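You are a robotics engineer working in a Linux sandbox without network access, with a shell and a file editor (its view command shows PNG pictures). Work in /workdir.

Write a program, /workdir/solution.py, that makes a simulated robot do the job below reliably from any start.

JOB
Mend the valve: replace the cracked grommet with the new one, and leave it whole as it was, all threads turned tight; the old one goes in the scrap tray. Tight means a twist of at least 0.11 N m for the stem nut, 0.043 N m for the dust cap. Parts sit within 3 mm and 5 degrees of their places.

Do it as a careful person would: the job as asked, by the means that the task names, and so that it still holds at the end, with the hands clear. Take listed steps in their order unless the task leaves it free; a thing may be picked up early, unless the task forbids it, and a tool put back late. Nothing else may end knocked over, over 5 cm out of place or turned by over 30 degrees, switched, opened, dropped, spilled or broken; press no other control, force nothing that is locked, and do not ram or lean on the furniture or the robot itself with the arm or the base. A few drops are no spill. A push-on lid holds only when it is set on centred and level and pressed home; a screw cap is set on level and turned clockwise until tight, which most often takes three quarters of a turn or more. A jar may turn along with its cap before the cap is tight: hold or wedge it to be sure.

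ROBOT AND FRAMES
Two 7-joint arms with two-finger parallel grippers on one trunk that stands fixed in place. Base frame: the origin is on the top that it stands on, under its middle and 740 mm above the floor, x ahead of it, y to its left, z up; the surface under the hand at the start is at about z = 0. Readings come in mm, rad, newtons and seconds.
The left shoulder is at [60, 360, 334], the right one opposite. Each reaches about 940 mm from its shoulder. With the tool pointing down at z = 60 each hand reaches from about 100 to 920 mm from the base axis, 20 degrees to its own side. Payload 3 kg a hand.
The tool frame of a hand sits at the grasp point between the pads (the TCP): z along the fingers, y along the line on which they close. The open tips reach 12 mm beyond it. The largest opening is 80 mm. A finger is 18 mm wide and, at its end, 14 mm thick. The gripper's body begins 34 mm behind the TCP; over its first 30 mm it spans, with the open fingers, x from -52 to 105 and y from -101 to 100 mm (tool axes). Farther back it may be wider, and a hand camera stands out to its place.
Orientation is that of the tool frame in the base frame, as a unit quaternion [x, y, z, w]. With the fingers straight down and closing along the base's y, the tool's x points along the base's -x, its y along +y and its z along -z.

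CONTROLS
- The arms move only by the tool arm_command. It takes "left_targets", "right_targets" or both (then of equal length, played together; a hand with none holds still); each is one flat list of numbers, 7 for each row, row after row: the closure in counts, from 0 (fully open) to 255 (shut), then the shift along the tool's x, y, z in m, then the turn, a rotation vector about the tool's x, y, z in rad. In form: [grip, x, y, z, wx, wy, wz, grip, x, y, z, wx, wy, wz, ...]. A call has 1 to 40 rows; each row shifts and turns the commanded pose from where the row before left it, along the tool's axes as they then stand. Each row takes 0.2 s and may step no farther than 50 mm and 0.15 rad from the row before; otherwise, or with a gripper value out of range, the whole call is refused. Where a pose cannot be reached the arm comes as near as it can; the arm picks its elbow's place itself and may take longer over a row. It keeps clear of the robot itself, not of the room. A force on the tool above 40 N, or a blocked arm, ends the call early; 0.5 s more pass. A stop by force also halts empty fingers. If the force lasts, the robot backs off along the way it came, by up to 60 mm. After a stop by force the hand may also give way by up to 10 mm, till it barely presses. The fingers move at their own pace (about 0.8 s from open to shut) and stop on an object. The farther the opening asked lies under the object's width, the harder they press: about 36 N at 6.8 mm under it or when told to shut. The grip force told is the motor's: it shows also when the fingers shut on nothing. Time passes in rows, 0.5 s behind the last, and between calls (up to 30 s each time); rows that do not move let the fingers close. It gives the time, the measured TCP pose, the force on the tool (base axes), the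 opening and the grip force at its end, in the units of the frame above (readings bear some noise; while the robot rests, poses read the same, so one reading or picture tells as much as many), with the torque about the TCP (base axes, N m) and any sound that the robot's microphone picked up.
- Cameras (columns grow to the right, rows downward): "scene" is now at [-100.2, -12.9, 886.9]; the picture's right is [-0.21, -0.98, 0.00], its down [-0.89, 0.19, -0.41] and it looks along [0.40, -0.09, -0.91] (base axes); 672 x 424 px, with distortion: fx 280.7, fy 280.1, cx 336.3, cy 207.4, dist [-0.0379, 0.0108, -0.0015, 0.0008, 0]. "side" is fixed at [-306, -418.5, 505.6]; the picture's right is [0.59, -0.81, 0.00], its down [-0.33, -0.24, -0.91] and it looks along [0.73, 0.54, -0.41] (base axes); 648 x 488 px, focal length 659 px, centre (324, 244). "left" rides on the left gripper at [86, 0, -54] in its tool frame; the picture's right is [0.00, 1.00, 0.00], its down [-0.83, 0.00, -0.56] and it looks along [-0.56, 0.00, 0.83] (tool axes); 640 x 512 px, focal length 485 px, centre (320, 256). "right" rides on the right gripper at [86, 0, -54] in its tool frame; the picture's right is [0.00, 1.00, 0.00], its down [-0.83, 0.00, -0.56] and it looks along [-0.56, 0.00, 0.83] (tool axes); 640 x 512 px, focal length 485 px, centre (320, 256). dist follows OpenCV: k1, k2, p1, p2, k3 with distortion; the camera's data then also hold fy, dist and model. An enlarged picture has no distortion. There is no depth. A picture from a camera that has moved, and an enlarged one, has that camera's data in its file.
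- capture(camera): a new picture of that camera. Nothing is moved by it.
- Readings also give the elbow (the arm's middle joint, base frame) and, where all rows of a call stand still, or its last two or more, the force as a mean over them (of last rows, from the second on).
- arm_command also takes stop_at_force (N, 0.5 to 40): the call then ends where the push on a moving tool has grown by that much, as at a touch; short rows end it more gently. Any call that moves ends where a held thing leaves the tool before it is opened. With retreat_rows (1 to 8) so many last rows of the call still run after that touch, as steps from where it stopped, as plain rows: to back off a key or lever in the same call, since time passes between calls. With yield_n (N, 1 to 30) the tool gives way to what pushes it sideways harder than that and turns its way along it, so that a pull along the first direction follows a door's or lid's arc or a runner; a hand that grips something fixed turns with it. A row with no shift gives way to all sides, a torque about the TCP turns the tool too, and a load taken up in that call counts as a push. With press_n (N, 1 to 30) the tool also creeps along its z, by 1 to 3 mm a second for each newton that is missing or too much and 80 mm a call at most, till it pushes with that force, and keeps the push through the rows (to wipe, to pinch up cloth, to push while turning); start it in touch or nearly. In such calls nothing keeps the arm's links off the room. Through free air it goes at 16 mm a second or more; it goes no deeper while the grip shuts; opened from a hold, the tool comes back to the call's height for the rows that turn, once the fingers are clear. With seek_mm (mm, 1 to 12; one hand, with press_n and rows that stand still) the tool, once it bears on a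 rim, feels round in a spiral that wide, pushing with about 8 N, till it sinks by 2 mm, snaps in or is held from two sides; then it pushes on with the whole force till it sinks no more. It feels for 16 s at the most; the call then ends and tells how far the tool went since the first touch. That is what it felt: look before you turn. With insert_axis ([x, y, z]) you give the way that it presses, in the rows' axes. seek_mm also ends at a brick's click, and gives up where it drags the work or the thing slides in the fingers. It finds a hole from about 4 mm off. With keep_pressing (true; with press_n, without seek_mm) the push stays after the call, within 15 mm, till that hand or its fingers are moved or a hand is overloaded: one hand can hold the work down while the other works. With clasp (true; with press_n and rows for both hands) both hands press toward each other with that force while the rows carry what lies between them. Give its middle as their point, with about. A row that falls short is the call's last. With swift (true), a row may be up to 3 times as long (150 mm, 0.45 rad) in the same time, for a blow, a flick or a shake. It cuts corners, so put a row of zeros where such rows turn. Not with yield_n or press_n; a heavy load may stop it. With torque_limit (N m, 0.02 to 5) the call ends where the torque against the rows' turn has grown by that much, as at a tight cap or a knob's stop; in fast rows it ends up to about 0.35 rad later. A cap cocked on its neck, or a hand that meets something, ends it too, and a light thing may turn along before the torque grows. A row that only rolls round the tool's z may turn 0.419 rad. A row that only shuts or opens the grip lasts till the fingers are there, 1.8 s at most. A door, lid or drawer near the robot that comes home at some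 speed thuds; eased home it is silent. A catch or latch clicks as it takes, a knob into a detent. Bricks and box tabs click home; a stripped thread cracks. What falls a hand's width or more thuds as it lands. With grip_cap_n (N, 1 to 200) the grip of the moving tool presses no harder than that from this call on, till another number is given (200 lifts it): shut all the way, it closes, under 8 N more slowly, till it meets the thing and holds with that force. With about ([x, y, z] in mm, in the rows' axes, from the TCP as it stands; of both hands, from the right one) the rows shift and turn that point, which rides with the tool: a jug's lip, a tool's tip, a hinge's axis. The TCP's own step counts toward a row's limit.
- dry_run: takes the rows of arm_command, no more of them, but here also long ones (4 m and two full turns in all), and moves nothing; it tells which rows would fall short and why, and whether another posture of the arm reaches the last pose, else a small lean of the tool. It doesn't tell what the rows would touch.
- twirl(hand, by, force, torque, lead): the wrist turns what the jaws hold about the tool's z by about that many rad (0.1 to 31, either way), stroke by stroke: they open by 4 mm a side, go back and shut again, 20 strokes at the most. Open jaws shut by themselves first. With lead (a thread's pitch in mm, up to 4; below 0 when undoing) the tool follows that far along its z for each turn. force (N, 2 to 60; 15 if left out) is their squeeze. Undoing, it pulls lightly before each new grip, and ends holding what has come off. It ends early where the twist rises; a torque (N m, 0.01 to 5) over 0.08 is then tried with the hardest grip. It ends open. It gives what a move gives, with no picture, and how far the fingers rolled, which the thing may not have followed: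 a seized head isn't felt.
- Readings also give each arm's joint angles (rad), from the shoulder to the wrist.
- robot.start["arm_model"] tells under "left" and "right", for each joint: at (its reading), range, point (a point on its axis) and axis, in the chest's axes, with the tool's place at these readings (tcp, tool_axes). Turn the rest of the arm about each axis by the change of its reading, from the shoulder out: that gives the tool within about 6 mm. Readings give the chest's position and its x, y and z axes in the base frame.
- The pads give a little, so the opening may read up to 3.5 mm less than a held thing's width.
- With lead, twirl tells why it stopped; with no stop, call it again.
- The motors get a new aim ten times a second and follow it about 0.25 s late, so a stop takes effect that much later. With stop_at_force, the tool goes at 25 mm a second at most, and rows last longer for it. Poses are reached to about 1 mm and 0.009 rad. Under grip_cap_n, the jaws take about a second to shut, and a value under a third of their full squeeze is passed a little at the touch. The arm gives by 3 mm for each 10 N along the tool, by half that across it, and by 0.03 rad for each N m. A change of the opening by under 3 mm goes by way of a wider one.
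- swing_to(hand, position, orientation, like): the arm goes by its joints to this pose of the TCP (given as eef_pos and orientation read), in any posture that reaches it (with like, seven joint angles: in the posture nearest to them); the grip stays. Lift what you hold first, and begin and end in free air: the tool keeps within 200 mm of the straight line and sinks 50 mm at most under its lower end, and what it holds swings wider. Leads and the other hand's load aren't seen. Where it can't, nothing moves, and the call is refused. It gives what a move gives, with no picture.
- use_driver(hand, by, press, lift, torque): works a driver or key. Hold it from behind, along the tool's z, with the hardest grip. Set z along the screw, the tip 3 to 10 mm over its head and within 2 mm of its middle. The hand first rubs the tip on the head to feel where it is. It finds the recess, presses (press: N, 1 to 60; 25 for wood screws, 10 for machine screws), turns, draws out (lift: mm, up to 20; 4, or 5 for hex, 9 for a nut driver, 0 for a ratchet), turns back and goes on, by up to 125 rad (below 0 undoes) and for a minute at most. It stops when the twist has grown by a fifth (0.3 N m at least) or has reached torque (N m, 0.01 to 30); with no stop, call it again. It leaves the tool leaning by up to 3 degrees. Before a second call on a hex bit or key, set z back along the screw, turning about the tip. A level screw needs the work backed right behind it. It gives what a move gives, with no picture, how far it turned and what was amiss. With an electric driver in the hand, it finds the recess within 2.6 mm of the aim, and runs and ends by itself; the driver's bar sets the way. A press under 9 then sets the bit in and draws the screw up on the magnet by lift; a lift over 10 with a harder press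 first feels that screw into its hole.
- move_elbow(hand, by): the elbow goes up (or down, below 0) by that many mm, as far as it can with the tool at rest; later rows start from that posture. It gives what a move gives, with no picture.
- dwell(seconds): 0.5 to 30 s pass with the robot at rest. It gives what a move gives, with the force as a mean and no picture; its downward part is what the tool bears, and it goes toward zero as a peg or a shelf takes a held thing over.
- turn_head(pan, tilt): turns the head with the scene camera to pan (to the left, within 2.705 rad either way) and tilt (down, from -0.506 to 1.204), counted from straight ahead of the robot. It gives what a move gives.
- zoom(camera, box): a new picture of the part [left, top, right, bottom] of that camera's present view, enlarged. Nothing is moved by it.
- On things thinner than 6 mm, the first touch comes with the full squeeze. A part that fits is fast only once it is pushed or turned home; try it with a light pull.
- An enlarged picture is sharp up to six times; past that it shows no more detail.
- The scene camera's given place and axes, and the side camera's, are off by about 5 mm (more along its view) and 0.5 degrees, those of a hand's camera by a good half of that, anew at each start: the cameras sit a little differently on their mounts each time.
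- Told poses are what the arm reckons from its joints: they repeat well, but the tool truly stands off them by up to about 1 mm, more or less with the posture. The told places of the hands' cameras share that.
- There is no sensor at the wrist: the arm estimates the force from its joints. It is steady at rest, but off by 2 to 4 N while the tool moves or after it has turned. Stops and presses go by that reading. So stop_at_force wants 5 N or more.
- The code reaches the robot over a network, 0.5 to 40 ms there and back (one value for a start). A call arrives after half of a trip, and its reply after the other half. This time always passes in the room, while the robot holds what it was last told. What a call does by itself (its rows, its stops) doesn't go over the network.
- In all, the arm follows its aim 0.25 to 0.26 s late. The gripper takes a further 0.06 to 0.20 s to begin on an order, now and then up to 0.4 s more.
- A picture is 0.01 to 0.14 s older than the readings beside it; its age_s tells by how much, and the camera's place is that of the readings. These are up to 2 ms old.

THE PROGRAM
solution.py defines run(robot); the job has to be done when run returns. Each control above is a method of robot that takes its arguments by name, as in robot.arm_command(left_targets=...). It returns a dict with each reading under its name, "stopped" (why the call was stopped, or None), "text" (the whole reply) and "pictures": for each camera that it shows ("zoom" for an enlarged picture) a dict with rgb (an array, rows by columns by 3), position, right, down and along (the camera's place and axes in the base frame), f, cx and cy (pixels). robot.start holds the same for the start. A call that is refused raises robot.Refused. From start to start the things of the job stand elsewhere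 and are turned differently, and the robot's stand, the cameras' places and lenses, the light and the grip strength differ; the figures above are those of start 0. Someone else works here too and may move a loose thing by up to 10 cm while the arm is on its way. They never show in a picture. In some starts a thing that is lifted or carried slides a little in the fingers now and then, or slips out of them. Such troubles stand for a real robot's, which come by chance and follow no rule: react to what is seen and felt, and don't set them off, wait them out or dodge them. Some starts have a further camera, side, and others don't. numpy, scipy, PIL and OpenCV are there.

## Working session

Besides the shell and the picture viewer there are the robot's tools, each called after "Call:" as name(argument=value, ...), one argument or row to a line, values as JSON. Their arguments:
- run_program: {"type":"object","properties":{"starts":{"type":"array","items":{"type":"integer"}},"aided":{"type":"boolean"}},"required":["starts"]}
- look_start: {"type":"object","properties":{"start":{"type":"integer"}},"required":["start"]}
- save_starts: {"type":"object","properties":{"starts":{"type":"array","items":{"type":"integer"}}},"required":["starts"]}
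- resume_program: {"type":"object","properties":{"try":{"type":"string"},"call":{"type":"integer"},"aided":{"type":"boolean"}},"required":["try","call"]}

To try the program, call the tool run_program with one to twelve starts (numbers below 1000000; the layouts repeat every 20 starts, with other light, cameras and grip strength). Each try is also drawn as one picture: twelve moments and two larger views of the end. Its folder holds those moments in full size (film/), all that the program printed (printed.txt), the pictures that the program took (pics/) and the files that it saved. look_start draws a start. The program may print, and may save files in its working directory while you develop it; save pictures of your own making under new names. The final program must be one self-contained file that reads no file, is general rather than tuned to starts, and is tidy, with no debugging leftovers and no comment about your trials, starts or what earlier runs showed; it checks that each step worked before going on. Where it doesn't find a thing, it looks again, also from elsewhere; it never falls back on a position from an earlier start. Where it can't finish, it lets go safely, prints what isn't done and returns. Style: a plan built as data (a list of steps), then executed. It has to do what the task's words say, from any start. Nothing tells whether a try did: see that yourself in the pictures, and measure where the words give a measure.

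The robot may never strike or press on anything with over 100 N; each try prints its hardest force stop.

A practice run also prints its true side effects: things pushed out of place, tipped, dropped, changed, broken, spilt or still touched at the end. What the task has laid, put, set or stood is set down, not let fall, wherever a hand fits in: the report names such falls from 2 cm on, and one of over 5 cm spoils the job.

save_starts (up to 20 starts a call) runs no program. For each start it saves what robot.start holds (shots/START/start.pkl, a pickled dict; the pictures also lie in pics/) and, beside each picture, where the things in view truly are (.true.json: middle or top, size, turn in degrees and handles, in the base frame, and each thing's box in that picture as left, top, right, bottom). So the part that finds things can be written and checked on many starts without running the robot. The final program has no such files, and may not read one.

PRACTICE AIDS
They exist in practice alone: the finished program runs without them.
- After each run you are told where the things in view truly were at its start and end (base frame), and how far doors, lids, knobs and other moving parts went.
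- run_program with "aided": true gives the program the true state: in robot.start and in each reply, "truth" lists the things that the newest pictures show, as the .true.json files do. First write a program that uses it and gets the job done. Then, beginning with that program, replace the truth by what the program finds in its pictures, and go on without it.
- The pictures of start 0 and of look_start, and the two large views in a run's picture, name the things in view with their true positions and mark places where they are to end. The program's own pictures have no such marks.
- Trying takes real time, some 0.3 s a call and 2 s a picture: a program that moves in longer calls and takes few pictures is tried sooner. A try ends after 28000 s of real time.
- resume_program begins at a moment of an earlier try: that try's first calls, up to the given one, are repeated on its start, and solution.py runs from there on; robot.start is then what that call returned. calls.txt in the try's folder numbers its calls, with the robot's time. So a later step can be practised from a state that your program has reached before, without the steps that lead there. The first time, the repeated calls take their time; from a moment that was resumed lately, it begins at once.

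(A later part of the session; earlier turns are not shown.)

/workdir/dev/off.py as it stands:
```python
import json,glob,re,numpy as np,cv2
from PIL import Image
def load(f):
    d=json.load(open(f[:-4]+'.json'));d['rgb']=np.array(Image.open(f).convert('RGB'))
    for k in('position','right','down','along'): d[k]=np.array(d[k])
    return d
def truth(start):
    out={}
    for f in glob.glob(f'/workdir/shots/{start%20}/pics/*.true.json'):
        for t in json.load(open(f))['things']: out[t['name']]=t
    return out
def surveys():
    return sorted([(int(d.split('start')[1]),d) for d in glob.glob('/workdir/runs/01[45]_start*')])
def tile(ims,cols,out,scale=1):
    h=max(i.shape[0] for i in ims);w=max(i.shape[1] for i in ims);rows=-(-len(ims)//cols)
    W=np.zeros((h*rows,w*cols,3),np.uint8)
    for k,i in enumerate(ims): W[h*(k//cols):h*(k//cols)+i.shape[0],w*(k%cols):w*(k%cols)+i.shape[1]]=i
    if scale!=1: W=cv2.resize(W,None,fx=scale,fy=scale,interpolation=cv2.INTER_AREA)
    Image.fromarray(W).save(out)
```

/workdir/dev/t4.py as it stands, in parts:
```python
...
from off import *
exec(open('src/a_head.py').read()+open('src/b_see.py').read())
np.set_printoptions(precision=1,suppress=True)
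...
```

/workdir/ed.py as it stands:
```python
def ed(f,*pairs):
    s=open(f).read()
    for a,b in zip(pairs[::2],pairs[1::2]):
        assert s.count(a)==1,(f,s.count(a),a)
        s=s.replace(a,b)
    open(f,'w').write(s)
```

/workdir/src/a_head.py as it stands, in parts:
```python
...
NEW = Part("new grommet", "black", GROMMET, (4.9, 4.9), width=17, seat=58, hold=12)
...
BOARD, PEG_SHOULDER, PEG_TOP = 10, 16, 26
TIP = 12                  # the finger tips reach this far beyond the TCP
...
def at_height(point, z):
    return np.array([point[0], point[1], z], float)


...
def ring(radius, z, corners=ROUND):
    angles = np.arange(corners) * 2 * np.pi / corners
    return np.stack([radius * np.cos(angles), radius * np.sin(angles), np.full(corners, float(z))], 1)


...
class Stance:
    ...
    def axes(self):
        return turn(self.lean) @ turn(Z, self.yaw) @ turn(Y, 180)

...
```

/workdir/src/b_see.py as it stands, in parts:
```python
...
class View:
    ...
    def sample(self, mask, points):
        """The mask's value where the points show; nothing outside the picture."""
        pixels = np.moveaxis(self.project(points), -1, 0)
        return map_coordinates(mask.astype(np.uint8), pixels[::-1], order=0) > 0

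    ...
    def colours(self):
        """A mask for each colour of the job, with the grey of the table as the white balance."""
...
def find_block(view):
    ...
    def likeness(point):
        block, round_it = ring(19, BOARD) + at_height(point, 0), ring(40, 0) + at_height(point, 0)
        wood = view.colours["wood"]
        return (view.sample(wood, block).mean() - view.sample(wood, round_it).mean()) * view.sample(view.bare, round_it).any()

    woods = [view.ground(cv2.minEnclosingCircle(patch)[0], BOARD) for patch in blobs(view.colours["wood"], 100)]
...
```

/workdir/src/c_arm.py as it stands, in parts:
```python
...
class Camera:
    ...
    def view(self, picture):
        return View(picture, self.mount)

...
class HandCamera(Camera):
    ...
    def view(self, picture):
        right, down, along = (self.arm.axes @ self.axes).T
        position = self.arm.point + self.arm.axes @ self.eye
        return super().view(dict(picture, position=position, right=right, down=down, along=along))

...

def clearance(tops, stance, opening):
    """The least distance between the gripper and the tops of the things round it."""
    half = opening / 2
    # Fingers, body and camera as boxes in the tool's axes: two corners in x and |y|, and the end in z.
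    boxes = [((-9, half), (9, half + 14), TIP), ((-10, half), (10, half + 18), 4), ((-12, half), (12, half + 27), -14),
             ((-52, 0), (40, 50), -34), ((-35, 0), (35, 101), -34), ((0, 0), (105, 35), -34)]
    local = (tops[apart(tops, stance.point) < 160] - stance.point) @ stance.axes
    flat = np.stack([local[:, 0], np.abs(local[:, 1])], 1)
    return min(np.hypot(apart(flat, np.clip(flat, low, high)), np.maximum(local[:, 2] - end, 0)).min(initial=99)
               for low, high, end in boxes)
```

```bash
cd /workdir && cat src/d_job.py
```

```text
# ---------------------------------------------------------------- the job

class Job:
    CARRY, SPIN, WRENCH = 15, 12, 30    # the squeezes for carrying, for running a thread down and for a firm twist
    SLACK = 10                          # the open jaws stand this much wider than the part
    LEANS = (-20, 42)                   # how far the hand can lean about its y with the finger tips on the table

    def __init__(self, robot):
        self.robot = robot
        self.head = Camera(robot, "scene")
        self.arms = [Arm(robot, side) for side in ("right", "left")]
        self.valve = self.block = self.tray = self.bench = self.overview = None
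        self.on_stem = {OLD, WASHER, NUT, CAP}
        self.loose = {}                 # where each part that lies about was last seen
        self.held = None

    # ---- room for the hand

    def tops(self, but=None):
        length, width = np.array(TRAY_SIZE) / 2 - 2
        rim = [(length * u, width * v, TRAY_RIM - TRAY_FLOOR)
               for a in np.linspace(-1, 1, 25) for b in (-1, 1) for u, v in ((a, b), (b, a))]
        parts = [pose.middle + ring(9, depth(part, pose.axes), 8) for part, pose in self.loose.items() if part != but]
        return np.concatenate([self.bench.tops, self.tray.middle + np.array(rim) @ self.tray.axes.T, *parts])

    def roomiest(self, part, stances, enough=12):
        """The first of the stances in reach that leaves the hand enough room, or else the roomiest."""
        tops, tight = self.tops(but=part), []
        for stance in stances:
            room = clearance(tops, stance, part.width + self.SLACK)
            if room >= enough and self.arm.reaches(stance):
                return stance
            if 1 < room < enough:
                tight.append((room, stance))
        for _, stance in sorted(tight, key=lambda each: -round(each[0]))[:60]:
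            if self.arm.reaches(stance):
                return stance
        raise Trouble(f"there is no room for the hand at the {part.name}")

    def go_over(self, point, yaw=None, z=TRAVEL):
        """Take the hand over a point, by a way that is high enough to pass all that is tall."""
        arm, point = self.arm, at_height(point, z)
        close = apart(point, arm.point) < 25
        if yaw is None:
            yaw = arm.yaw if close else self.roomiest(self.held or CAP, (arm.at(point, each) for each in arm.yaws(point))).yaw
        if not close or abs(yaw - arm.yaw) > 10:
            for level in (max(z, TRAVEL, arm.point[2]), 200, 300):
                start, goal = Stance(at_height(arm.point, level), arm.yaw), Stance(at_height(point, level), yaw)
                if all(clearance(self.bench.tall, start.toward(goal, share), 30) > 12 for share in np.linspace(0, 1, 20)):
                    break
            arm.lift(level)
            if level > z + 10:
                arm.move(arm.at(goal.point, yaw))
        arm.settle(arm.at(point, yaw), within=2)

    def stroke(self, point, sense, base=None, period=15):
        """The yaw to begin at and the swing for the longest turn on the spot that the arm can make here."""
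        arm = self.arm
        for swing in sense * np.array([180, 120, 60]):
            for yaw in sorted(arm.yaws(point, base, period), key=lambda yaw: abs(yaw + swing / 2 - arm.mid_yaw(point))):
                if abs(yaw + swing - arm.mid_yaw(point)) <= arm.WRIST and arm.reaches(Stance(point, yaw), Stance(point, yaw + swing)):
                    return yaw, swing
        raise Trouble("the hand has no room to turn")

    # ---- looking

    def look_round(self):
        """Look at the whole bench again; gives the places that have changed since the first look."""
        self.arm.rest()
        view = self.head.zoom(Z, 0.48)
        self.tray, self.block = find_tray(view) or self.tray, find_block(view)
        self.bench = Bench(view, self.valve, self.block, self.arms)
        ratio = np.log((cv2.blur(view.rgb, (3, 3)) + 20.0) / (cv2.blur(self.overview.rgb, (3, 3)) + 20.0))
        changed = np.abs(ratio - np.median(ratio, (0, 1))).max(2) > 0.15
        patches = blobs(cv2.morphologyEx(changed.astype(np.uint8), cv2.MORPH_CLOSE, disc(5)), 15)
        return [view.ground(patch.mean(0), 8) for patch in patches if len(patch) < 900]

    def calibrate(self, part, pose):
        """Look at a part from several sides: that tells how the hand's camera sits and where the part is."""
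        arm, sightings, middle = self.arm, [], pose.middle
        arm.camera.mount = np.zeros(6)
        yaw, swing = self.stroke(at_height(middle, 135), 1)
        across = Stance(middle, yaw + swing / 2).axes[:, 1]
        for z, share, aside in ((200, 0.5, 0), (135, 0, 0), (135, 0.5, 30), (135, 0.5, -30), (135, 1, 0)):
            stance = arm.at(at_height(middle + aside * across, z), yaw + share * swing)
            if aside and not arm.reaches(stance):
                continue
            self.go_over(stance.point, stance.yaw, z)
            view = arm.camera.look(middle, 40 if sightings else 70)
            seen = recognise(view, part, [Pose(middle, pose.axes)], 10 if sightings else 50, (X, Y, Z))
            if seen is None:
                raise Trouble(f"the hand's camera does not show the {part.name}")
            sightings.append((view.picture, (seen.middle - view.eye) @ view.axes))
            middle = view.ground(view.project(seen.middle), middle[2])

        def misfit(unknown):
            errors = [unknown[2:5] / 3, unknown[5:] / 0.3]
            for picture, seen in sightings:
                view = View(picture, unknown[2:])
                local = (at_height(unknown, middle[2]) - view.eye) @ view.axes
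                errors += [(local[:2] * seen[2] / local[2] - seen[:2]) / 0.15, (local[2:] - seen[2:]) / 1.5]
            return np.concatenate(errors)

        fit = least_squares(misfit, np.append(middle[:2], np.zeros(6)))
        if np.abs(fit.fun).max() > 6:
            raise Trouble(f"the views of the {part.name} do not agree")
        arm.camera.mount = fit.x[2:]
        return at_height(fit.x, middle[2])

    def see_on_stem(self, part, highest=4):
        """The part's pose on the stem, or None. It is sought up to highest over where it comes to rest."""
        self.go_over(self.valve)
        view = self.arm.camera.look(at_height(self.valve, part.seat + 12))
        floors = np.arange(part.seat - 1, min(part.seat + part.thread + highest, STEM_TOP))
        guesses = [standing(part, self.valve, floor, spin) for floor in floors for spin in spins(part)]
        pose = recognise(view, part, guesses, 0.8, (Z, self.arm.axes[:, 1]), least=0.25 if part.pitch else 0.13)
        if pose:
            pose.middle = view.eye + (pose.middle - view.eye) * apart(self.valve, view.eye) / apart(pose.middle, view.eye)
        return pose

    def gap(self, part):
        """How far a part on the stem stands over its seat."""
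        pose = self.see_on_stem(part)
        if pose is None:
            raise Trouble(f"the {part.name} is not in its place")
        return pose.middle[2] - part.height / 2 - part.seat

    def see_in_hand(self, part):
        """The pose of the held part, which may have slid since it was gripped."""
        arm = self.arm
        middle = arm.point + arm.axes[:, 2] * (part.hold - part.height / 2 + 1)
        view = arm.camera.look(middle, 30)
        for tips, least in (((0,), 0.3), ((0, -12, 12, -24, 24), 0.2)):
            guesses = [Pose(middle, arm.axes @ turn(Y, 180 + tip) @ turn(Z, spin)) for tip in tips for spin in spins(part)[::3]]
            pose = recognise(view, part, guesses, 5, (X, Y, Z), (arm.axes[:, 1],), least)
            if pose and self.holds(part):
                # Only its size tells how far off it is; that is weighed against its being gripped mid-pad.
                ray = pose.middle - view.eye
                pose.middle -= 0.6 * ray * ((pose.middle - middle) @ arm.axes[:, 0]) / (ray @ arm.axes[:, 0])
                return pose
        raise Trouble(f"the {part.name} does not sit right between the fingers")

    def see_loose(self, part, reach):
        """Look for the part within reach of where it was last seen, and note its pose."""
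        last = self.loose[part]
        guesses = [Pose(last.middle, turn(Z, wrap(spin, 60)) @ last.axes) for spin in spins(part)]
        pose = recognise(self.arm.camera.look(last.middle, reach + 32), part, guesses, reach, least=0.33)
        if pose is None:
            raise Trouble(f"the {part.name} is not where it was")
        self.loose[part] = pose
        return pose

    def see_tray(self):
        """Go over the tray until all of it is in view."""
        for z in (TRAVEL, TRAVEL, 170, 200):
            self.go_over(self.within_reach(self.tray.middle), z=z)
            self.tray = find_tray(self.arm.camera.capture()) or replace(self.tray, score=0)
            if self.tray.score > 0.92:
                return
        raise Trouble("the scrap tray is not where it was")

    def within_reach(self, point):
        """The nearest place from which the hand can look at a point."""
        for arm in self.arms:
            distance = apart(point, arm.shoulder)
            limits = (arm.NEAREST - 30, arm.FARTHEST) if arm is self.arm else (230, np.inf)
            point = arm.shoulder + (point - arm.shoulder) * np.clip(distance, *limits) / distance
        return np.array([max(point[0], 100), point[1], 0])

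    def identify(self, part, place):
        """Look for a part round a place, however it lies. Views from two sides tell how high it lies."""
        arm = self.arm
        self.go_over(self.within_reach(place))
        view = arm.camera.look(at_height(place, 8), 80)
        spots = [place + [x, y, 0] for x in (-36, 0, 36) for y in (-36, 0, 36)]
        guesses = [pose for spot in spots for floor in (1, 12) for pose in resting(part, spot, floor)]
        first = recognise(view, part, guesses, 20, (X, Y, Z), least=0.3)
        if first is None:
            return None
        over = at_height(self.within_reach(first.middle), TRAVEL)
        yaws = sorted(arm.yaws(over), key=lambda yaw: abs(abs(yaw - arm.yaw) - 90))
        self.go_over(over, self.roomiest(part, (arm.at(over, yaw) for yaw in yaws)).yaw)
        other = arm.camera.look(first.middle)
        floor = first.middle[2] - depth(part, first.axes)
        pose = recognise(other, part, resting(part, first.middle, floor), 10, (X, Y, Z), least=0.3)
        if pose is None:
            return None
        rays = np.array([first.middle - view.eye, other.eye - pose.middle]).T
        pose.middle = view.eye + rays[:, 0] * np.linalg.lstsq(rays, other.eye - view.eye, rcond=None)[0][0]
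        if pose.middle[2] - depth(part, pose.axes) < 2:
            pose.middle[2] = depth(part, pose.axes)
        return pose

    def search(self, part):
        """Find a part that is not where it should be: on the stem, where the bench has changed, then all over it."""
        last = self.loose.pop(part).middle if part in self.loose else self.arm.point
        self.on_stem.discard(part)
        if self.see_on_stem(part, STEM_TOP):
            self.on_stem.add(part)
            return
        known = [self.valve] + [pose.middle for pose in self.loose.values()]
        changes = sorted(self.look_round(), key=lambda place: (apart(known, place).min() < 20, apart(place, last)))
        sweep = sorted((np.array([x, y, 0.0]) for x in range(50, 500, 100) for y in range(-350, 400, 100)),
                       key=lambda place: apart(place, last))
        for place in [self.block] * (part == NEW and self.block is not None) + changes[:8] + sweep:
            if apart(self.within_reach(place), place) < 120 and apart(self.bench.tall, place).min(initial=99) > 4:
                try:
                    pose = self.identify(part, place)
                except Trouble:
                    continue
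                if pose:
                    self.loose[part] = pose
                    return
        raise Trouble(f"the {part.name} is nowhere to be seen")

    # ---- handling

    def holds(self, part):
        return self.arm.opening == 0 and part.width - 3.5 < self.arm.width < part.width + 3

    def check_hold(self, part):
        if not self.holds(part):
            raise Trouble(f"the {part.name} is not between the fingers")

    def close_on(self, part, stance, squeeze, floor=-np.inf):
        """Come down round the part and grip it; a flat one with the finger tips just off the floor."""
        arm = self.arm
        arm.opening = part.width + self.SLACK
        air = stance.point[2] - floor - tip_depth(stance)
        arm.move(stance.raised(15), step=20)
        arm.move(stance.raised(3 - min(air, 0)), step=6)
        if air > 2.5:
            arm.settle(stance, step=1)
        elif arm.feel(stance.raised(-2 if air < 0 else 0)):
            arm.send(arm.rise(0.7))
        arm.grip(squeeze)
        self.check_hold(part)

    def let_go(self, part):
        self.arm.send(self.arm.jaws(part.width + self.SLACK))
        self.held = None
        self.arm.move(self.arm.stance.raised(25), step=12)

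    def lower(self, part, stance):
        """Lower the held part till it or a finger touches, and let go."""
        arm = self.arm
        arm.move(stance.raised(4), step=6)
        arm.feel(stance.raised(-4))
        self.check_hold(part)
        arm.send(arm.rise(1))
        self.let_go(part)

    def set_down(self, part, stance, floor):
        """Stand the held part on the floor under this stance, and see that it stands there."""
        arm = self.arm
        self.go_over(stance.point, stance.yaw)
        arm.move(stance.raised(25), step=25)
        pose = self.see_in_hand(part)
        hanging = pose.middle - arm.point
        self.loose[part] = standing(part, stance.point + hanging, floor)
        height = floor + max(depth(part, pose.axes) - hanging[2], tip_depth(stance))
        self.lower(part, stance.raised(height - stance.point[2]))
        self.see_loose(part, 8)

    def stand_up(self, part):
        """Tip a toppled part a good way toward upright, so that it falls onto its next side."""
        arm, pose = self.arm, self.loose[part]
        floor = pose.middle[2] - depth(part, pose.axes)
        lying = pose.tilt < 135
        hinge = np.cross(pose.axes[:, 2], Z)

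        def tipped(place, yaw, done):
            across = Stance(place, yaw).axes[:, 1]
            lean = self.LEANS[done if not lying or across @ hinge > 0 else 1 - done]
            stance = Stance(place, yaw, lean * across)
            point = place - stance.axes @ [-lean / 10, 0, 9]
            return replace(stance, point=at_height(point, floor + tip_depth(stance) + 1))

        yaws = arm.yaws(pose.middle, *((heading(hinge) - 90, 180) if lying else (pose.spin, 60)))
        yaw = self.roomiest(part, (tipped(pose.middle, yaw, 0) for yaw in yaws)).yaw
        self.go_over(pose.middle, yaw, pose.middle[2] + 50)
        first, second = (tipped(self.see_loose(part, 8).middle, yaw, done) for done in (0, 1))
        arm.move(first.raised(40))
        self.close_on(part, first, self.CARRY, floor)
        self.held = part
        arm.move(first.raised(40), step=10)
        self.loose[part] = Pose(pose.middle, turn(second.lean - first.lean, 90 / np.ptp(self.LEANS)) @ pose.axes)
        spots = [second.point] * (floor < 2) + list(self.parking(part))
        goal = self.roomiest(part, (replace(second, point=at_height(spot, second.point[2] - floor + 1)) for spot in spots))
        if apart(goal.point, second.point) > 1:
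            self.go_over(goal.point, yaw)
        arm.move(goal.raised(40))
        self.lower(part, goal)
        place = goal.point + goal.axes[:, 2] * 9
        self.go_over(place, yaw, 60)
        pose = recognise(arm.camera.look(at_height(place, 7), 50), part, resting(part, place, 0), 20, least=0.33)
        if pose is None:
            raise Trouble(f"the {part.name} has rolled away")
        self.loose[part] = pose

    def pick_up(self, part):
        """Take a part that lies about, upright and in the middle of the pads."""
        arm = self.arm
        for _ in range(4):
            if self.loose[part].tilt > 30:
                self.stand_up(part)
        pose, grasp = self.loose[part], (part.hold - part.height / 2) * Z
        if pose.tilt > 30:
            raise Trouble(f"the {part.name} does not stand up")
        arm.opening = part.width + self.SLACK
        for z, reach in ((TRAVEL, 30), (pose.middle[2] + 35, 6)):
            yaws = arm.yaws(pose.middle, *((pose.spin, 60) if part.has_flats else ()))
            yaw = self.roomiest(part, (Stance(pose.middle + grasp, yaw) for yaw in yaws), enough=5 + 7 * (pose.middle[2] < 12)).yaw
            self.go_over(pose.middle, yaw, z)
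            pose = self.see_loose(part, reach)
        yaw += wrap(pose.spin - yaw, 60) * part.has_flats
        self.close_on(part, Stance(pose.middle + grasp, yaw), self.CARRY, pose.middle[2] - part.height / 2)
        self.held = part
        del self.loose[part]
        arm.move(arm.stance.raised(15), step=5)

    def grip_on_stem(self, part, sense, squeeze):
        """Grip a part on the stem; gives the swing that the wrist then has left in that sense."""
        arm, pose = self.arm, self.see_on_stem(part, STEM_TOP)
        if pose is None:
            raise Trouble(f"the {part.name} is not on the stem")
        point = at_height(self.valve, pose.middle[2] - part.height / 2 + part.hold)
        if part.pitch:
            yaw, swing = self.stroke(point, sense, *((pose.spin, 60) if part.has_flats else ()))
        else:
            yaw, swing = self.roomiest(part, (Stance(point, yaw) for yaw in arm.yaws(point)), enough=0).yaw, 0
        arm.opening = part.width + self.SLACK
        arm.send(arm.roll(yaw - arm.yaw))
        self.close_on(part, Stance(point, yaw), squeeze)
        return swing

    def regrip(self, part, swing, pulled=0):
        """After a stroke: follow the thread, open, swing back and shut again."""
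        arm = self.arm
        arm.send(arm.rise(part.pitch * swing / 360 - pulled) + arm.jaws(part.width + self.SLACK) + arm.roll(-swing) + arm.jaws(0))
        self.check_hold(part)

    def draw_off(self, part):
        """Take a part off the stem. A threaded one is undone till it follows a light pull."""
        arm = self.arm
        swing = self.grip_on_stem(part, 1, self.WRENCH if part.pitch else self.CARRY)
        if part.pitch:
            for _ in range(int((part.thread / part.pitch + 2) * 360 / swing)):
                level = arm.point[2]
                arm.send(arm.roll(swing) + arm.rise(3))
                if arm.point[2] > level + 1.7:
                    break
                self.regrip(part, swing, pulled=3)
            else:
                raise Trouble(f"the {part.name} does not come undone")
        arm.move(Stance(at_height(self.valve, STEM_TOP + part.hold + 6), arm.yaw), step=5)
        self.check_hold(part)
        self.held = part
        self.on_stem.remove(part)

    def parking(self, part):
        """Bare spots of the table that both are well in reach and keep off the other parts, the nearest first."""
        spots = self.bench.free[self.arm.ease(self.bench.free) > 30]
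        for other, pose in self.loose.items():
            spots = spots[(apart(spots, pose.middle) > 50) | (other == part)]
        return spots[np.argsort(apart(spots, self.valve))][:2400:8]

    def in_tray(self, part):
        inside = np.abs((self.loose[part].middle - self.tray.middle) @ self.tray.axes)[:2] if part in self.loose else np.inf
        return np.all(inside < np.array(TRAY_SIZE) / 2 - 6)

    # ---- the actions of the plan

    def survey(self, _):
        """Find the valve, the block and the tray, and choose the arm that reaches them best."""
        for arm in self.arms:
            arm.rest()
        self.head.mount = np.zeros(6)
        for pan, tilt in ((0.1, 1.2), (0.1, 1.05), (-0.4, 1.15), (0.6, 1.15)):
            self.robot.turn_head(pan=pan, tilt=tilt)
            self.overview = view = self.head.zoom(Z, 0.48)
            self.valve, self.block, self.tray = find_valve(view), find_block(view), find_tray(view)
            if not any(thing is None for thing in (self.valve, self.block, self.tray)):
                self.arm = max(self.arms, key=lambda arm: min(
                    arm.ease(self.valve) - 25, arm.ease(self.block), arm.ease(self.tray.middle) + 60))
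                return
        raise Trouble("the valve, the new grommet or the scrap tray is not to be seen")

    def sight_valve(self, _):
        """Fix the stem's axis with the hand's camera, and set what the head camera saw right by it."""
        shift = self.calibrate(CAP, standing(CAP, self.valve, CAP.seat)) - self.valve
        self.valve, self.block, self.tray.middle = self.valve + shift, self.block + shift, self.tray.middle + shift
        self.head.mount[:3] = shift @ self.overview.axes
        self.overview = self.head.view(self.overview.picture)
        self.bench = Bench(self.overview, self.valve, self.block, self.arms)
        self.loose[NEW] = standing(NEW, self.block, PEG_SHOULDER)

    def take(self, part):
        """Get the part into the hand, from wherever it is."""
        if part in self.on_stem:
            self.draw_off(part)
        elif self.held != part:
            self.pick_up(part)

    def park(self, part):
        """Stand the held part on the table near the valve, after a look that the spot is still bare."""
        arm, spots = self.arm, self.parking(part)
        for _ in range(4):
            stance = self.roomiest(part, (Stance(at_height(spot, max(part.hold, TIP)), yaw)
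                                          for spot in spots for yaw in arm.yaws(spot, period=30)))
            self.go_over(stance.point, stance.yaw)
            view = arm.camera.capture()
            if all(view.sample(view.bare, at_height(stance.point, 0) + ring(radius, 0)).all() for radius in (5, 15, 25)):
                return self.set_down(part, stance, 0)
            spots = spots[apart(spots, stance.point) > 40]
        raise Trouble(f"there is no bare spot for the {part.name}")

    def scrap(self, part):
        """Lay the held part in the scrap tray."""
        arm = self.arm
        self.see_tray()
        spots = [self.tray.middle + self.tray.axes @ [u, v, part.hold + 1] for u in (0, -15, 15, -30, 30) for v in (0, -18, 18)]
        spots.sort(key=lambda spot: -min(arm.ease(spot), 0))
        along = heading(self.tray.axes[:, 0])
        stances = (arm.at(spot, yaw) for spot in spots for yaw in arm.yaws(spot, along))
        self.set_down(part, self.roomiest(part, stances, enough=9), TRAY_FLOOR)

    def slip_on(self, part):
        """Slide the held part down the stem, till it sits or its thread has taken."""
        arm = self.arm
        point = at_height(self.valve, part.seat + part.thread + part.hold)
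        if part.pitch:
            yaw, swing = self.stroke(point, -1)
        else:
            yaw, swing = self.roomiest(part, (Stance(point, yaw) for yaw in arm.yaws(point)), enough=0).yaw, 0
        self.go_over(self.valve, yaw)
        pose = self.see_in_hand(part)
        if pose.tilt > 5:
            raise Trouble(f"the {part.name} is askew in the fingers")
        underside = pose.middle - pose.axes[:, 2] * part.height / 2
        home = Stance(at_height(self.valve, part.seat + part.thread) + arm.point - underside, yaw)
        entry = STEM_TOP - part.seat - part.thread
        arm.settle(home.raised(entry + 4), step=6)
        for height, step in ((entry - 3, 1), (2.5, 2)):
            # Rubbing on the stem also stops the arm; only a stop that comes again and again is a jam.
            if all(arm.feel(home.raised(height), step, force=6) for _ in range(3)):
                raise Trouble(f"the {part.name} does not slide down the stem")
        arm.feel(home.raised(-3))
        self.check_hold(part)
        self.held = None
        self.on_stem.add(part)
        if part.pitch:
            arm.send(arm.roll(swing))
            self.regrip(part, swing)
            arm.send(arm.roll(swing))
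        self.let_go(part)
        if self.gap(part) > part.thread + 2:
            raise Trouble(f"the {part.name} sits too high")

    def run_down(self, part):
        """Spin the part down its thread, to just short of its seat."""
        for _ in range(4):
            turns = (self.gap(part) - 0.5) / part.pitch
            if turns < 0.5:
                return
            swing = self.grip_on_stem(part, -1, self.SPIN)
            self.arm.send(self.arm.roll(swing))
            for _ in range(int(turns * 360 / -swing) - 1):
                self.regrip(part, swing)
                self.arm.send(self.arm.roll(swing))
            self.let_go(part)
        raise Trouble(f"the {part.name} does not run down its thread")

    def tighten(self, part):
        """Turn on till the part stands and its faces force the jaws apart.

        Against the wrench's squeeze that takes about twice the twist that counts as tight. The jaws
        open before they ride over a corner, behind which they would turn the part back.
        """
        arm = self.arm
        swing = self.grip_on_stem(part, -1, self.WRENCH)
        for _ in range(int(1080 / -swing)):
            closest, left = arm.width, -swing
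            while left > 0:
                step = min(9 if arm.width < closest + 0.15 else 4, left)
                arm.send(arm.roll(-step))
                closest, left = min(closest, arm.width), left - step
                if arm.width > closest + part.spread:
                    self.let_go(part)
                    if self.gap(part) > 1.5:
                        raise Trouble(f"the {part.name} jams over its seat")
                    return
            self.regrip(part, swing)
        raise Trouble(f"the {part.name} does not get tight")

    def check_scrap(self, part):
        """See that the part still lies in the tray, and lay it back if not."""
        if self.held != part:
            self.see_tray()
            self.go_over(self.within_reach(self.loose[part].middle))
            self.see_loose(part, 30)
        if self.held == part or not self.in_tray(part):
            self.take(part)
            self.scrap(part)

    def withdraw(self, _):
        self.arm.rest()

    # ---- after trouble

    def empty_hand(self):
        """Lift the hand clear, and stand what it still holds on the table."""
        arm, part = self.arm, self.held
        if part and self.holds(part):
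            arm.move(arm.stance.raised(max(0, TRAVEL - arm.point[2])), step=8)
        if part and self.holds(part):
            self.look_round()
            stance = self.roomiest(part, (Stance(at_height(spot, part.hold + 3), yaw)
                                          for spot in self.parking(part) for yaw in arm.yaws(spot, period=30)))
            self.go_over(stance.point, stance.yaw, 40)
            self.loose[part] = standing(part, stance.point, 0)
            self.lower(part, stance)
        self.held = None
        arm.send(arm.jaws(max(arm.opening, arm.width + self.SLACK)))
        arm.lift()

    def regroup(self, part):
        """Find out anew where the part is, before a step is tried again."""
        self.empty_hand()
        if part:
            self.search(part)


@dataclass(frozen=True)
class Step:
    words: str
    part: Part
    actions: tuple


PLAN = [
    Step("find the valve, the new grommet and the tray", None, (Job.survey, Job.sight_valve)),
    Step("take the dust cap off", CAP, (Job.take, Job.park)),
    Step("take the stem nut off", NUT, (Job.take, Job.park)),
    Step("take the seat washer off", WASHER, (Job.take, Job.park)),
    Step("lay the cracked grommet in the scrap tray", OLD, (Job.take, Job.scrap)),
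    Step("fit the new grommet", NEW, (Job.take, Job.slip_on)),
    Step("fit the seat washer", WASHER, (Job.take, Job.slip_on)),
    Step("screw the stem nut tight", NUT, (Job.take, Job.slip_on, Job.run_down, Job.tighten)),
    Step("screw the dust cap tight", CAP, (Job.take, Job.slip_on, Job.run_down, Job.tighten)),
    Step("see that the cracked grommet is in the tray", OLD, (Job.check_scrap,)),
    Step("take the hand clear", None, (Job.withdraw,)),
]
ATTEMPTS = 5


def carry_out(job, step):
    for attempt in range(ATTEMPTS):
        try:
            if attempt:
                job.regroup(step.part)
            for action in step.actions:
                action(job, step.part)
            return True
        except (Trouble, job.robot.Refused) as trouble:
            print(f"{step.words}: {trouble}")
    return False


def run(robot):
    job = Job(robot)
    for number, step in enumerate(PLAN):
        if not carry_out(job, step):
            carry_out(job, Step("let go", None, (Job.regroup, Job.withdraw)))
            print("Not done:", "; ".join(left.words for left in PLAN[number:-1]))
            return
    print("The valve is mended.")
```

```bash
cd /workdir && cat dev/hooks.py build.sh fits.sh; ls dev runs | head -100
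```

```text
# ======================= development hooks (not part of the final program)
import builtins as _b, functools as _ft, json as _json, traceback as _tb
np.set_printoptions(precision=2, suppress=True, linewidth=250)
_log = open('log.txt', 'w'); _S = {'truth': {}, 'n': 0, 'depth': 0, 'call': 0}
def _L(*a): _b.print('  ' * _S['depth'] + ' '.join(str(x) for x in a), file=_log, flush=True)
def print(*a): _L('PRINT', *a); _b.print(*[str(x)[:150] for x in a])
def _fmt(x):
    if isinstance(x, Part): return x.name
    if isinstance(x, Pose): return f'<{x.middle} tilt {x.tilt:.1f} spin {x.spin:.0f} s {x.score:.2f}>'
    if isinstance(x, Stance): return f'[{x.point} yaw {x.yaw:.0f} lean {np.round(x.lean)}]'
    if isinstance(x, float): return f'{x:.2f}'
    if isinstance(x, tuple): return '(' + ' '.join(_fmt(y) for y in x) + ')'
    if isinstance(x, (np.ndarray, int, str, bool, np.bool_)) or x is None: return str(x)[:80]
    return type(x).__name__
class _Spy:
    def __init__(s, r): s.r = r; s.start = r.start; s.Refused = r.Refused
    def __getattr__(s, name):
        def call(**kw):
            rep = getattr(s.r, name)(**kw); _S['call'] += 1
            for t in rep.get('truth', []) or []:
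                key = (*[int(x) for x in t.get('centre', t.get('top'))], int(t.get('yaw', 0)), t.get('tilt'))
                if _S['truth'].get(t['name']) != key: _S.setdefault('new', {})[t['name']] = key
                _S['truth'][t['name']] = key
            if name == 'swing_to': _L('SWING')
            if name == 'dry_run' and 'short' in rep['text']: _L('DRY', rep['text'][28:110])
            if name == 'arm_command':
                side = 'left' if 'left_targets' in kw else 'right'
                R = Rotation.from_quat(rep[side + '_orientation']).as_matrix()
                e = Rotation.from_matrix(R @ np.diag([-1., 1, -1])).as_euler('ZYX', degrees=True)
                extra = [l for l in rep['text'].split('\n') if not l.startswith(('left', 'right', 'chest', 'head', 'time', 'stops so far', 'stopped in'))]
                _L(f"#{_S['call']} {side[0]} t{rep['time']:.0f} n{len(kw[side + '_targets']) // 7}", np.array(rep[side + '_eef_pos']), np.round(e, 1), 'w', rep[side + '_width'], 'ff', rep[side + '_finger_force'],
                   'F', np.round(rep[side + '_wrist_force']).astype(int), 'T', rep[side + '_torque'][2], 'q3 %.1f q4 %.2f' % tuple(rep[side + '_joint angles'][2:4]), 'STOP ' + rep['stopped'][:110] if rep['stopped'] else '', extra or '', _S.pop('new', ''))
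                _S['q'] = rep[side + '_joint angles']
            return rep
        return call
def _wrap(fn):
    @_ft.wraps(fn)
    def w(self, *a, **k):
        _S['job'] = self; _L('>', fn.__name__, *[_fmt(x) for x in a]); _S['depth'] += 1
        try: r = fn(self, *a, **k)
        except Trouble as t: _L('!!', t); raise
        finally: _S['depth'] -= 1
        if r is not None: _L('<', fn.__name__, _fmt(r))
        if fn.__name__ == 'see_in_hand' and isinstance(r, Pose): _L('INHAND', a[0].name, (r.middle - self.arm.point) @ self.arm.axes - [0, 0, a[0].hold - a[0].height / 2], f'tilt {r.tilt:.1f} s {r.score:.2f}', 'true', (lambda t: t and ((np.array(t[:3]) - self.arm.point) @ self.arm.axes - [0, 0, a[0].hold - a[0].height / 2], t[4]))(_S['truth'].get(a[0].name)))
        if fn.__name__ == 'sight_valve': _L('CAL', self.arm.side, self.valve, self.arm.camera.mount)
        return r
    return w
_map = {}
for _n, _f in list(vars(Job).items()):
    if callable(_f) and _n not in ('__init__', 'holds', 'tops', 'regrip', 'comes_loose', 'check_hold', 'in_tray', 'within_reach', 'parking', 'go_over'): _map[_f] = _wrap(_f); setattr(Job, _n, _map[_f])
PLAN = [Step(s.words, s.part, tuple(_map[a] for a in s.actions)) for s in PLAN]
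_rec = recognise
def recognise(view, part, guesses, *a, **k):
    r = _rec(view, part, guesses, *a, **k)
    im = (255 * (view.rgb / 255.) ** .7).astype('u1')
    p = r or guesses[0]
    for q in outline(view, part, p): cv2.polylines(im, [np.int32(q * 16)], True, (0, 255, 0) if r else (255, 0, 255), 1, cv2.LINE_AA, 4)
    h = int(max(40, min(200, (18 if r else 30) * view.scale(p.middle))))
    im = cv2.resize(cv2.getRectSubPix(im, (2 * h, 2 * h), tuple(float(x) for x in view.project(p.middle))), (240, 240), interpolation=cv2.INTER_AREA)
    cv2.putText(im, f"{_S['call']} {part.name[-6:]} {p.score:.2f}", (3, 14), 0, 0.5, (255, 255, 0), 1)
    _S['n'] += 1; cv2.imwrite(f"fit_{_S['n']:03d}.jpg", im[..., ::-1])
    if _S.get('job'): _a = _S['job'].arm; import pickle; pickle.dump(dict(picture={k: v for k, v in view.picture.items() if k != 'rgb'}, jpg=cv2.imencode('.jpg', view.rgb, [1, 97])[1], mount=_a.camera.mount, point=_a.point, axes=_a.axes, width=_a.width, opening=_a.opening, part=part.name, truth=_S['truth'].get(part.name), valve=_S['job'].valve), open(f"fit_{_S['n']:03d}.pkl", 'wb'))
    _L('REC', _S['call'], part.name, _fmt(r), 'true', _S['truth'].get(part.name))
    return r
_run = run
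def run(robot):
    try:
        _run(_Spy(robot))
    except Exception: _L(_tb.format_exc()); _b.print(_tb.format_exc()[-400:])
#!/bin/bash
cd /workdir; cat src/[a-z]_*.py > final.py; if [ "$1" = final ]; then cp final.py solution.py; else cat final.py dev/hooks.py $@ > solution.py; fi; python3 -c "import ast;ast.parse(open('solution.py').read())"; wc -l final.py
#!/bin/bash
cd /workdir; python3 - "$@" <<'P'
import sys;sys.path.insert(0,'dev')
from off import *
fs=[f for d in sys.argv[1:] for f in (sorted(glob.glob(d+'/fit_*.jpg')) if not d.endswith('jpg') else [d])]
tile([np.array(Image.open(f)) for f in fs],9,'pics/a.png',0.8)
P
dev:
e1.py
e10.py
e11.py
e2.py
e3.py
e4.py
e5.py
e6.py
e7.py
e8.py
e9.py
hooks.py
lib0.py
off.py
t1.py
t2.py
t3.py
t4.py
t5.py
t6.py
x1.py

runs:
002_start0
003_start0
004_start0
005_start0
006_start0
007_start0
008_start0
009_start0
010_start0
011_start0
012_start0
013_start0
014_start1
014_start2
014_start3
014_start4
014_start5
014_start6
015_start10
015_start11
015_start12
015_start13
015_start14
015_start15
015_start16
015_start17
015_start19
015_start7
015_start8
015_start9
016_start1
016_start5
017_start1
017_start10
017_start11
017_start2
017_start3
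017_start4
017_start6
017_start7
017_start8
017_start9
018_start7
```

```bash
cd /workdir && cat dev/t4.py dev/off.py && python3 - <<'P'
from ed import ed
ed('src/c_arm.py', '''def clearance(tops''', '''def tip_depth(stance):
    """How far the lowest corner of the finger tips lies under the TCP."""
    return np.abs(stance.axes[2]) @ [9, 27, TIP]


def clearance(tops''')
ed('src/b_see.py', '''        block, round_it = ring(19, BOARD) + at_height(point, 0), ring(40, 0) + at_height(point, 0)
        wood = view.colours["wood"]
        return (view.sample(wood, block).mean() - view.sample(wood, round_it).mean()) * view.sample(view.bare, round_it).any()
''', '''        def share(mask, radius, z):
            return view.sample(mask, at_height(point, 0) + ring(radius, z)).mean()

        wood = view.colours["wood"]
        if share(view.bare, 40, 0) == 0 or share(wood, 6, PEG_SHOULDER + NEW.height) > 0.5:
            return 0
        return share(wood, 19, BOARD) - share(wood, 40, 0)
''')
P
./build.sh && python3 dev/t4.py
```

```text
import sys;sys.path.insert(0,'dev')
from off import *
exec(open('src/a_head.py').read()+open('src/b_see.py').read())
np.set_printoptions(precision=1,suppress=True)
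ims=[]
for s,d in surveys():
    v=View(load(d+'/pics/003_zoom.png'));T=truth(s)
    V=find_valve(v);G=find_block(v);S=find_tray(v)
    print(s,'noise %.2f'%np.median(v.slopes[0]),None if V is None else (V-T['stem nut']['centre'])[:2],None if G is None else (G-T['new grommet']['centre'])[:2],(S.middle-T['scrap']['top'])[:2],round(wrap(heading(S.axes[:,0])-T['scrap']['yaw'],180)),round(S.score,2))
    m=v.rgb.copy();m[v.bare]=m[v.bare]*[.5,1,.5]
    for k,c in dict(red=(255,0,0),wood=(255,150,80),yellow=(255,255,0),blue=(0,0,255),black=(255,0,255)).items(): m[v.colours[k]]=c
    ims.append(m)
tile(ims,4,'pics/c.png',0.7)
import json,glob,re,numpy as np,cv2
from PIL import Image
def load(f):
    d=json.load(open(f[:-4]+'.json'));d['rgb']=np.array(Image.open(f).convert('RGB'))
    for k in('position','right','down','along'): d[k]=np.array(d[k])
    return d
def truth(start):
    out={}
    for f in glob.glob(f'/workdir/shots/{start%20}/pics/*.true.json'):
        for t in json.load(open(f))['things']: out[t['name']]=t
    return out
def surveys():
    return sorted([(int(d.split('start')[1]),d) for d in glob.glob('/workdir/runs/01[45]_start*')])
def tile(ims,cols,out,scale=1):
    h=max(i.shape[0] for i in ims);w=max(i.shape[1] for i in ims);rows=-(-len(ims)//cols)
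    W=np.zeros((h*rows,w*cols,3),np.uint8)
    for k,i in enumerate(ims): W[h*(k//cols):h*(k//cols)+i.shape[0],w*(k%cols):w*(k%cols)+i.shape[1]]=i
    if scale!=1: W=cv2.resize(W,None,fx=scale,fy=scale,interpolation=cv2.INTER_AREA)
    Image.fromarray(W).save(out)
1162 final.py
1 noise 0.11 [-2.6 -2.4] [-5.  -2.9] [-7.7 -3.6] 0 0.99
2 noise 0.21 [6.3 4.4] [6.1 4.4] [5.  5.3] 0 0.99
3 noise 0.09 [-10.5  -3.9] [-10.5  -0.4] [-16.4  -0.3] 0 0.96
4 noise 0.22 [ 4.4 -5.1] [ 1.4 -6. ] [-1.  -5.3] 0 0.99
5 noise 0.21 [6.  2.3] [4.7 3.7] [2.2 5.1] 0 0.99
6 noise 0.16 [ 0.3 10.8] [-1.9 14. ] [-2.4 14.1] 0 1.0
7 noise 0.09 [21.2  2.9] [18.   0.9] [15.4  0.2] -1 0.99
8 noise 0.07 [-5.1 -6.9] [-5.1 -4.9] [-9.4 -2.5] 0 0.97
9 noise 0.12 [ 2.4 -5.2] [ 1.3 -5. ] [ 0.4 -2.7] 0 0.99
10 noise 0.19 [ 0.2 -1.7] [-3.  -2.1] [-5.1 -2. ] 0 1.01
11 noise 0.08 [2.4 6.6] [0.4 5.7] [-1.4  5.2] 0 1.0
12 noise 0.14 [ 0.8 -5.7] [-0.4 -4.6] [-1.3 -3.2] 0 0.99
13 noise 0.12 [ 2.7 15. ] [ 1.7 14.7] [ 0.7 15.8] 0 0.99
14 noise 0.19 [-0.8 -4.3] [-2.1 -5.8] [-2.9 -5.6] 0 0.99
15 noise 0.16 [  4.9 -10.9] [ 1.6 -9.6] [-2.5 -8.8] -1 0.99
16 noise 0.15 [-0.1 13.3] [-1.2 14.5] [-4.1 16.5] 0 0.99
17 noise 0.13 [3.9 7.2] [3. 8.] [ 1.2 10.1] 0 0.97
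19 noise 0.19 [2.2 3.3] [-1.   4.2] [-3.4  5.9] 0 0.99
```

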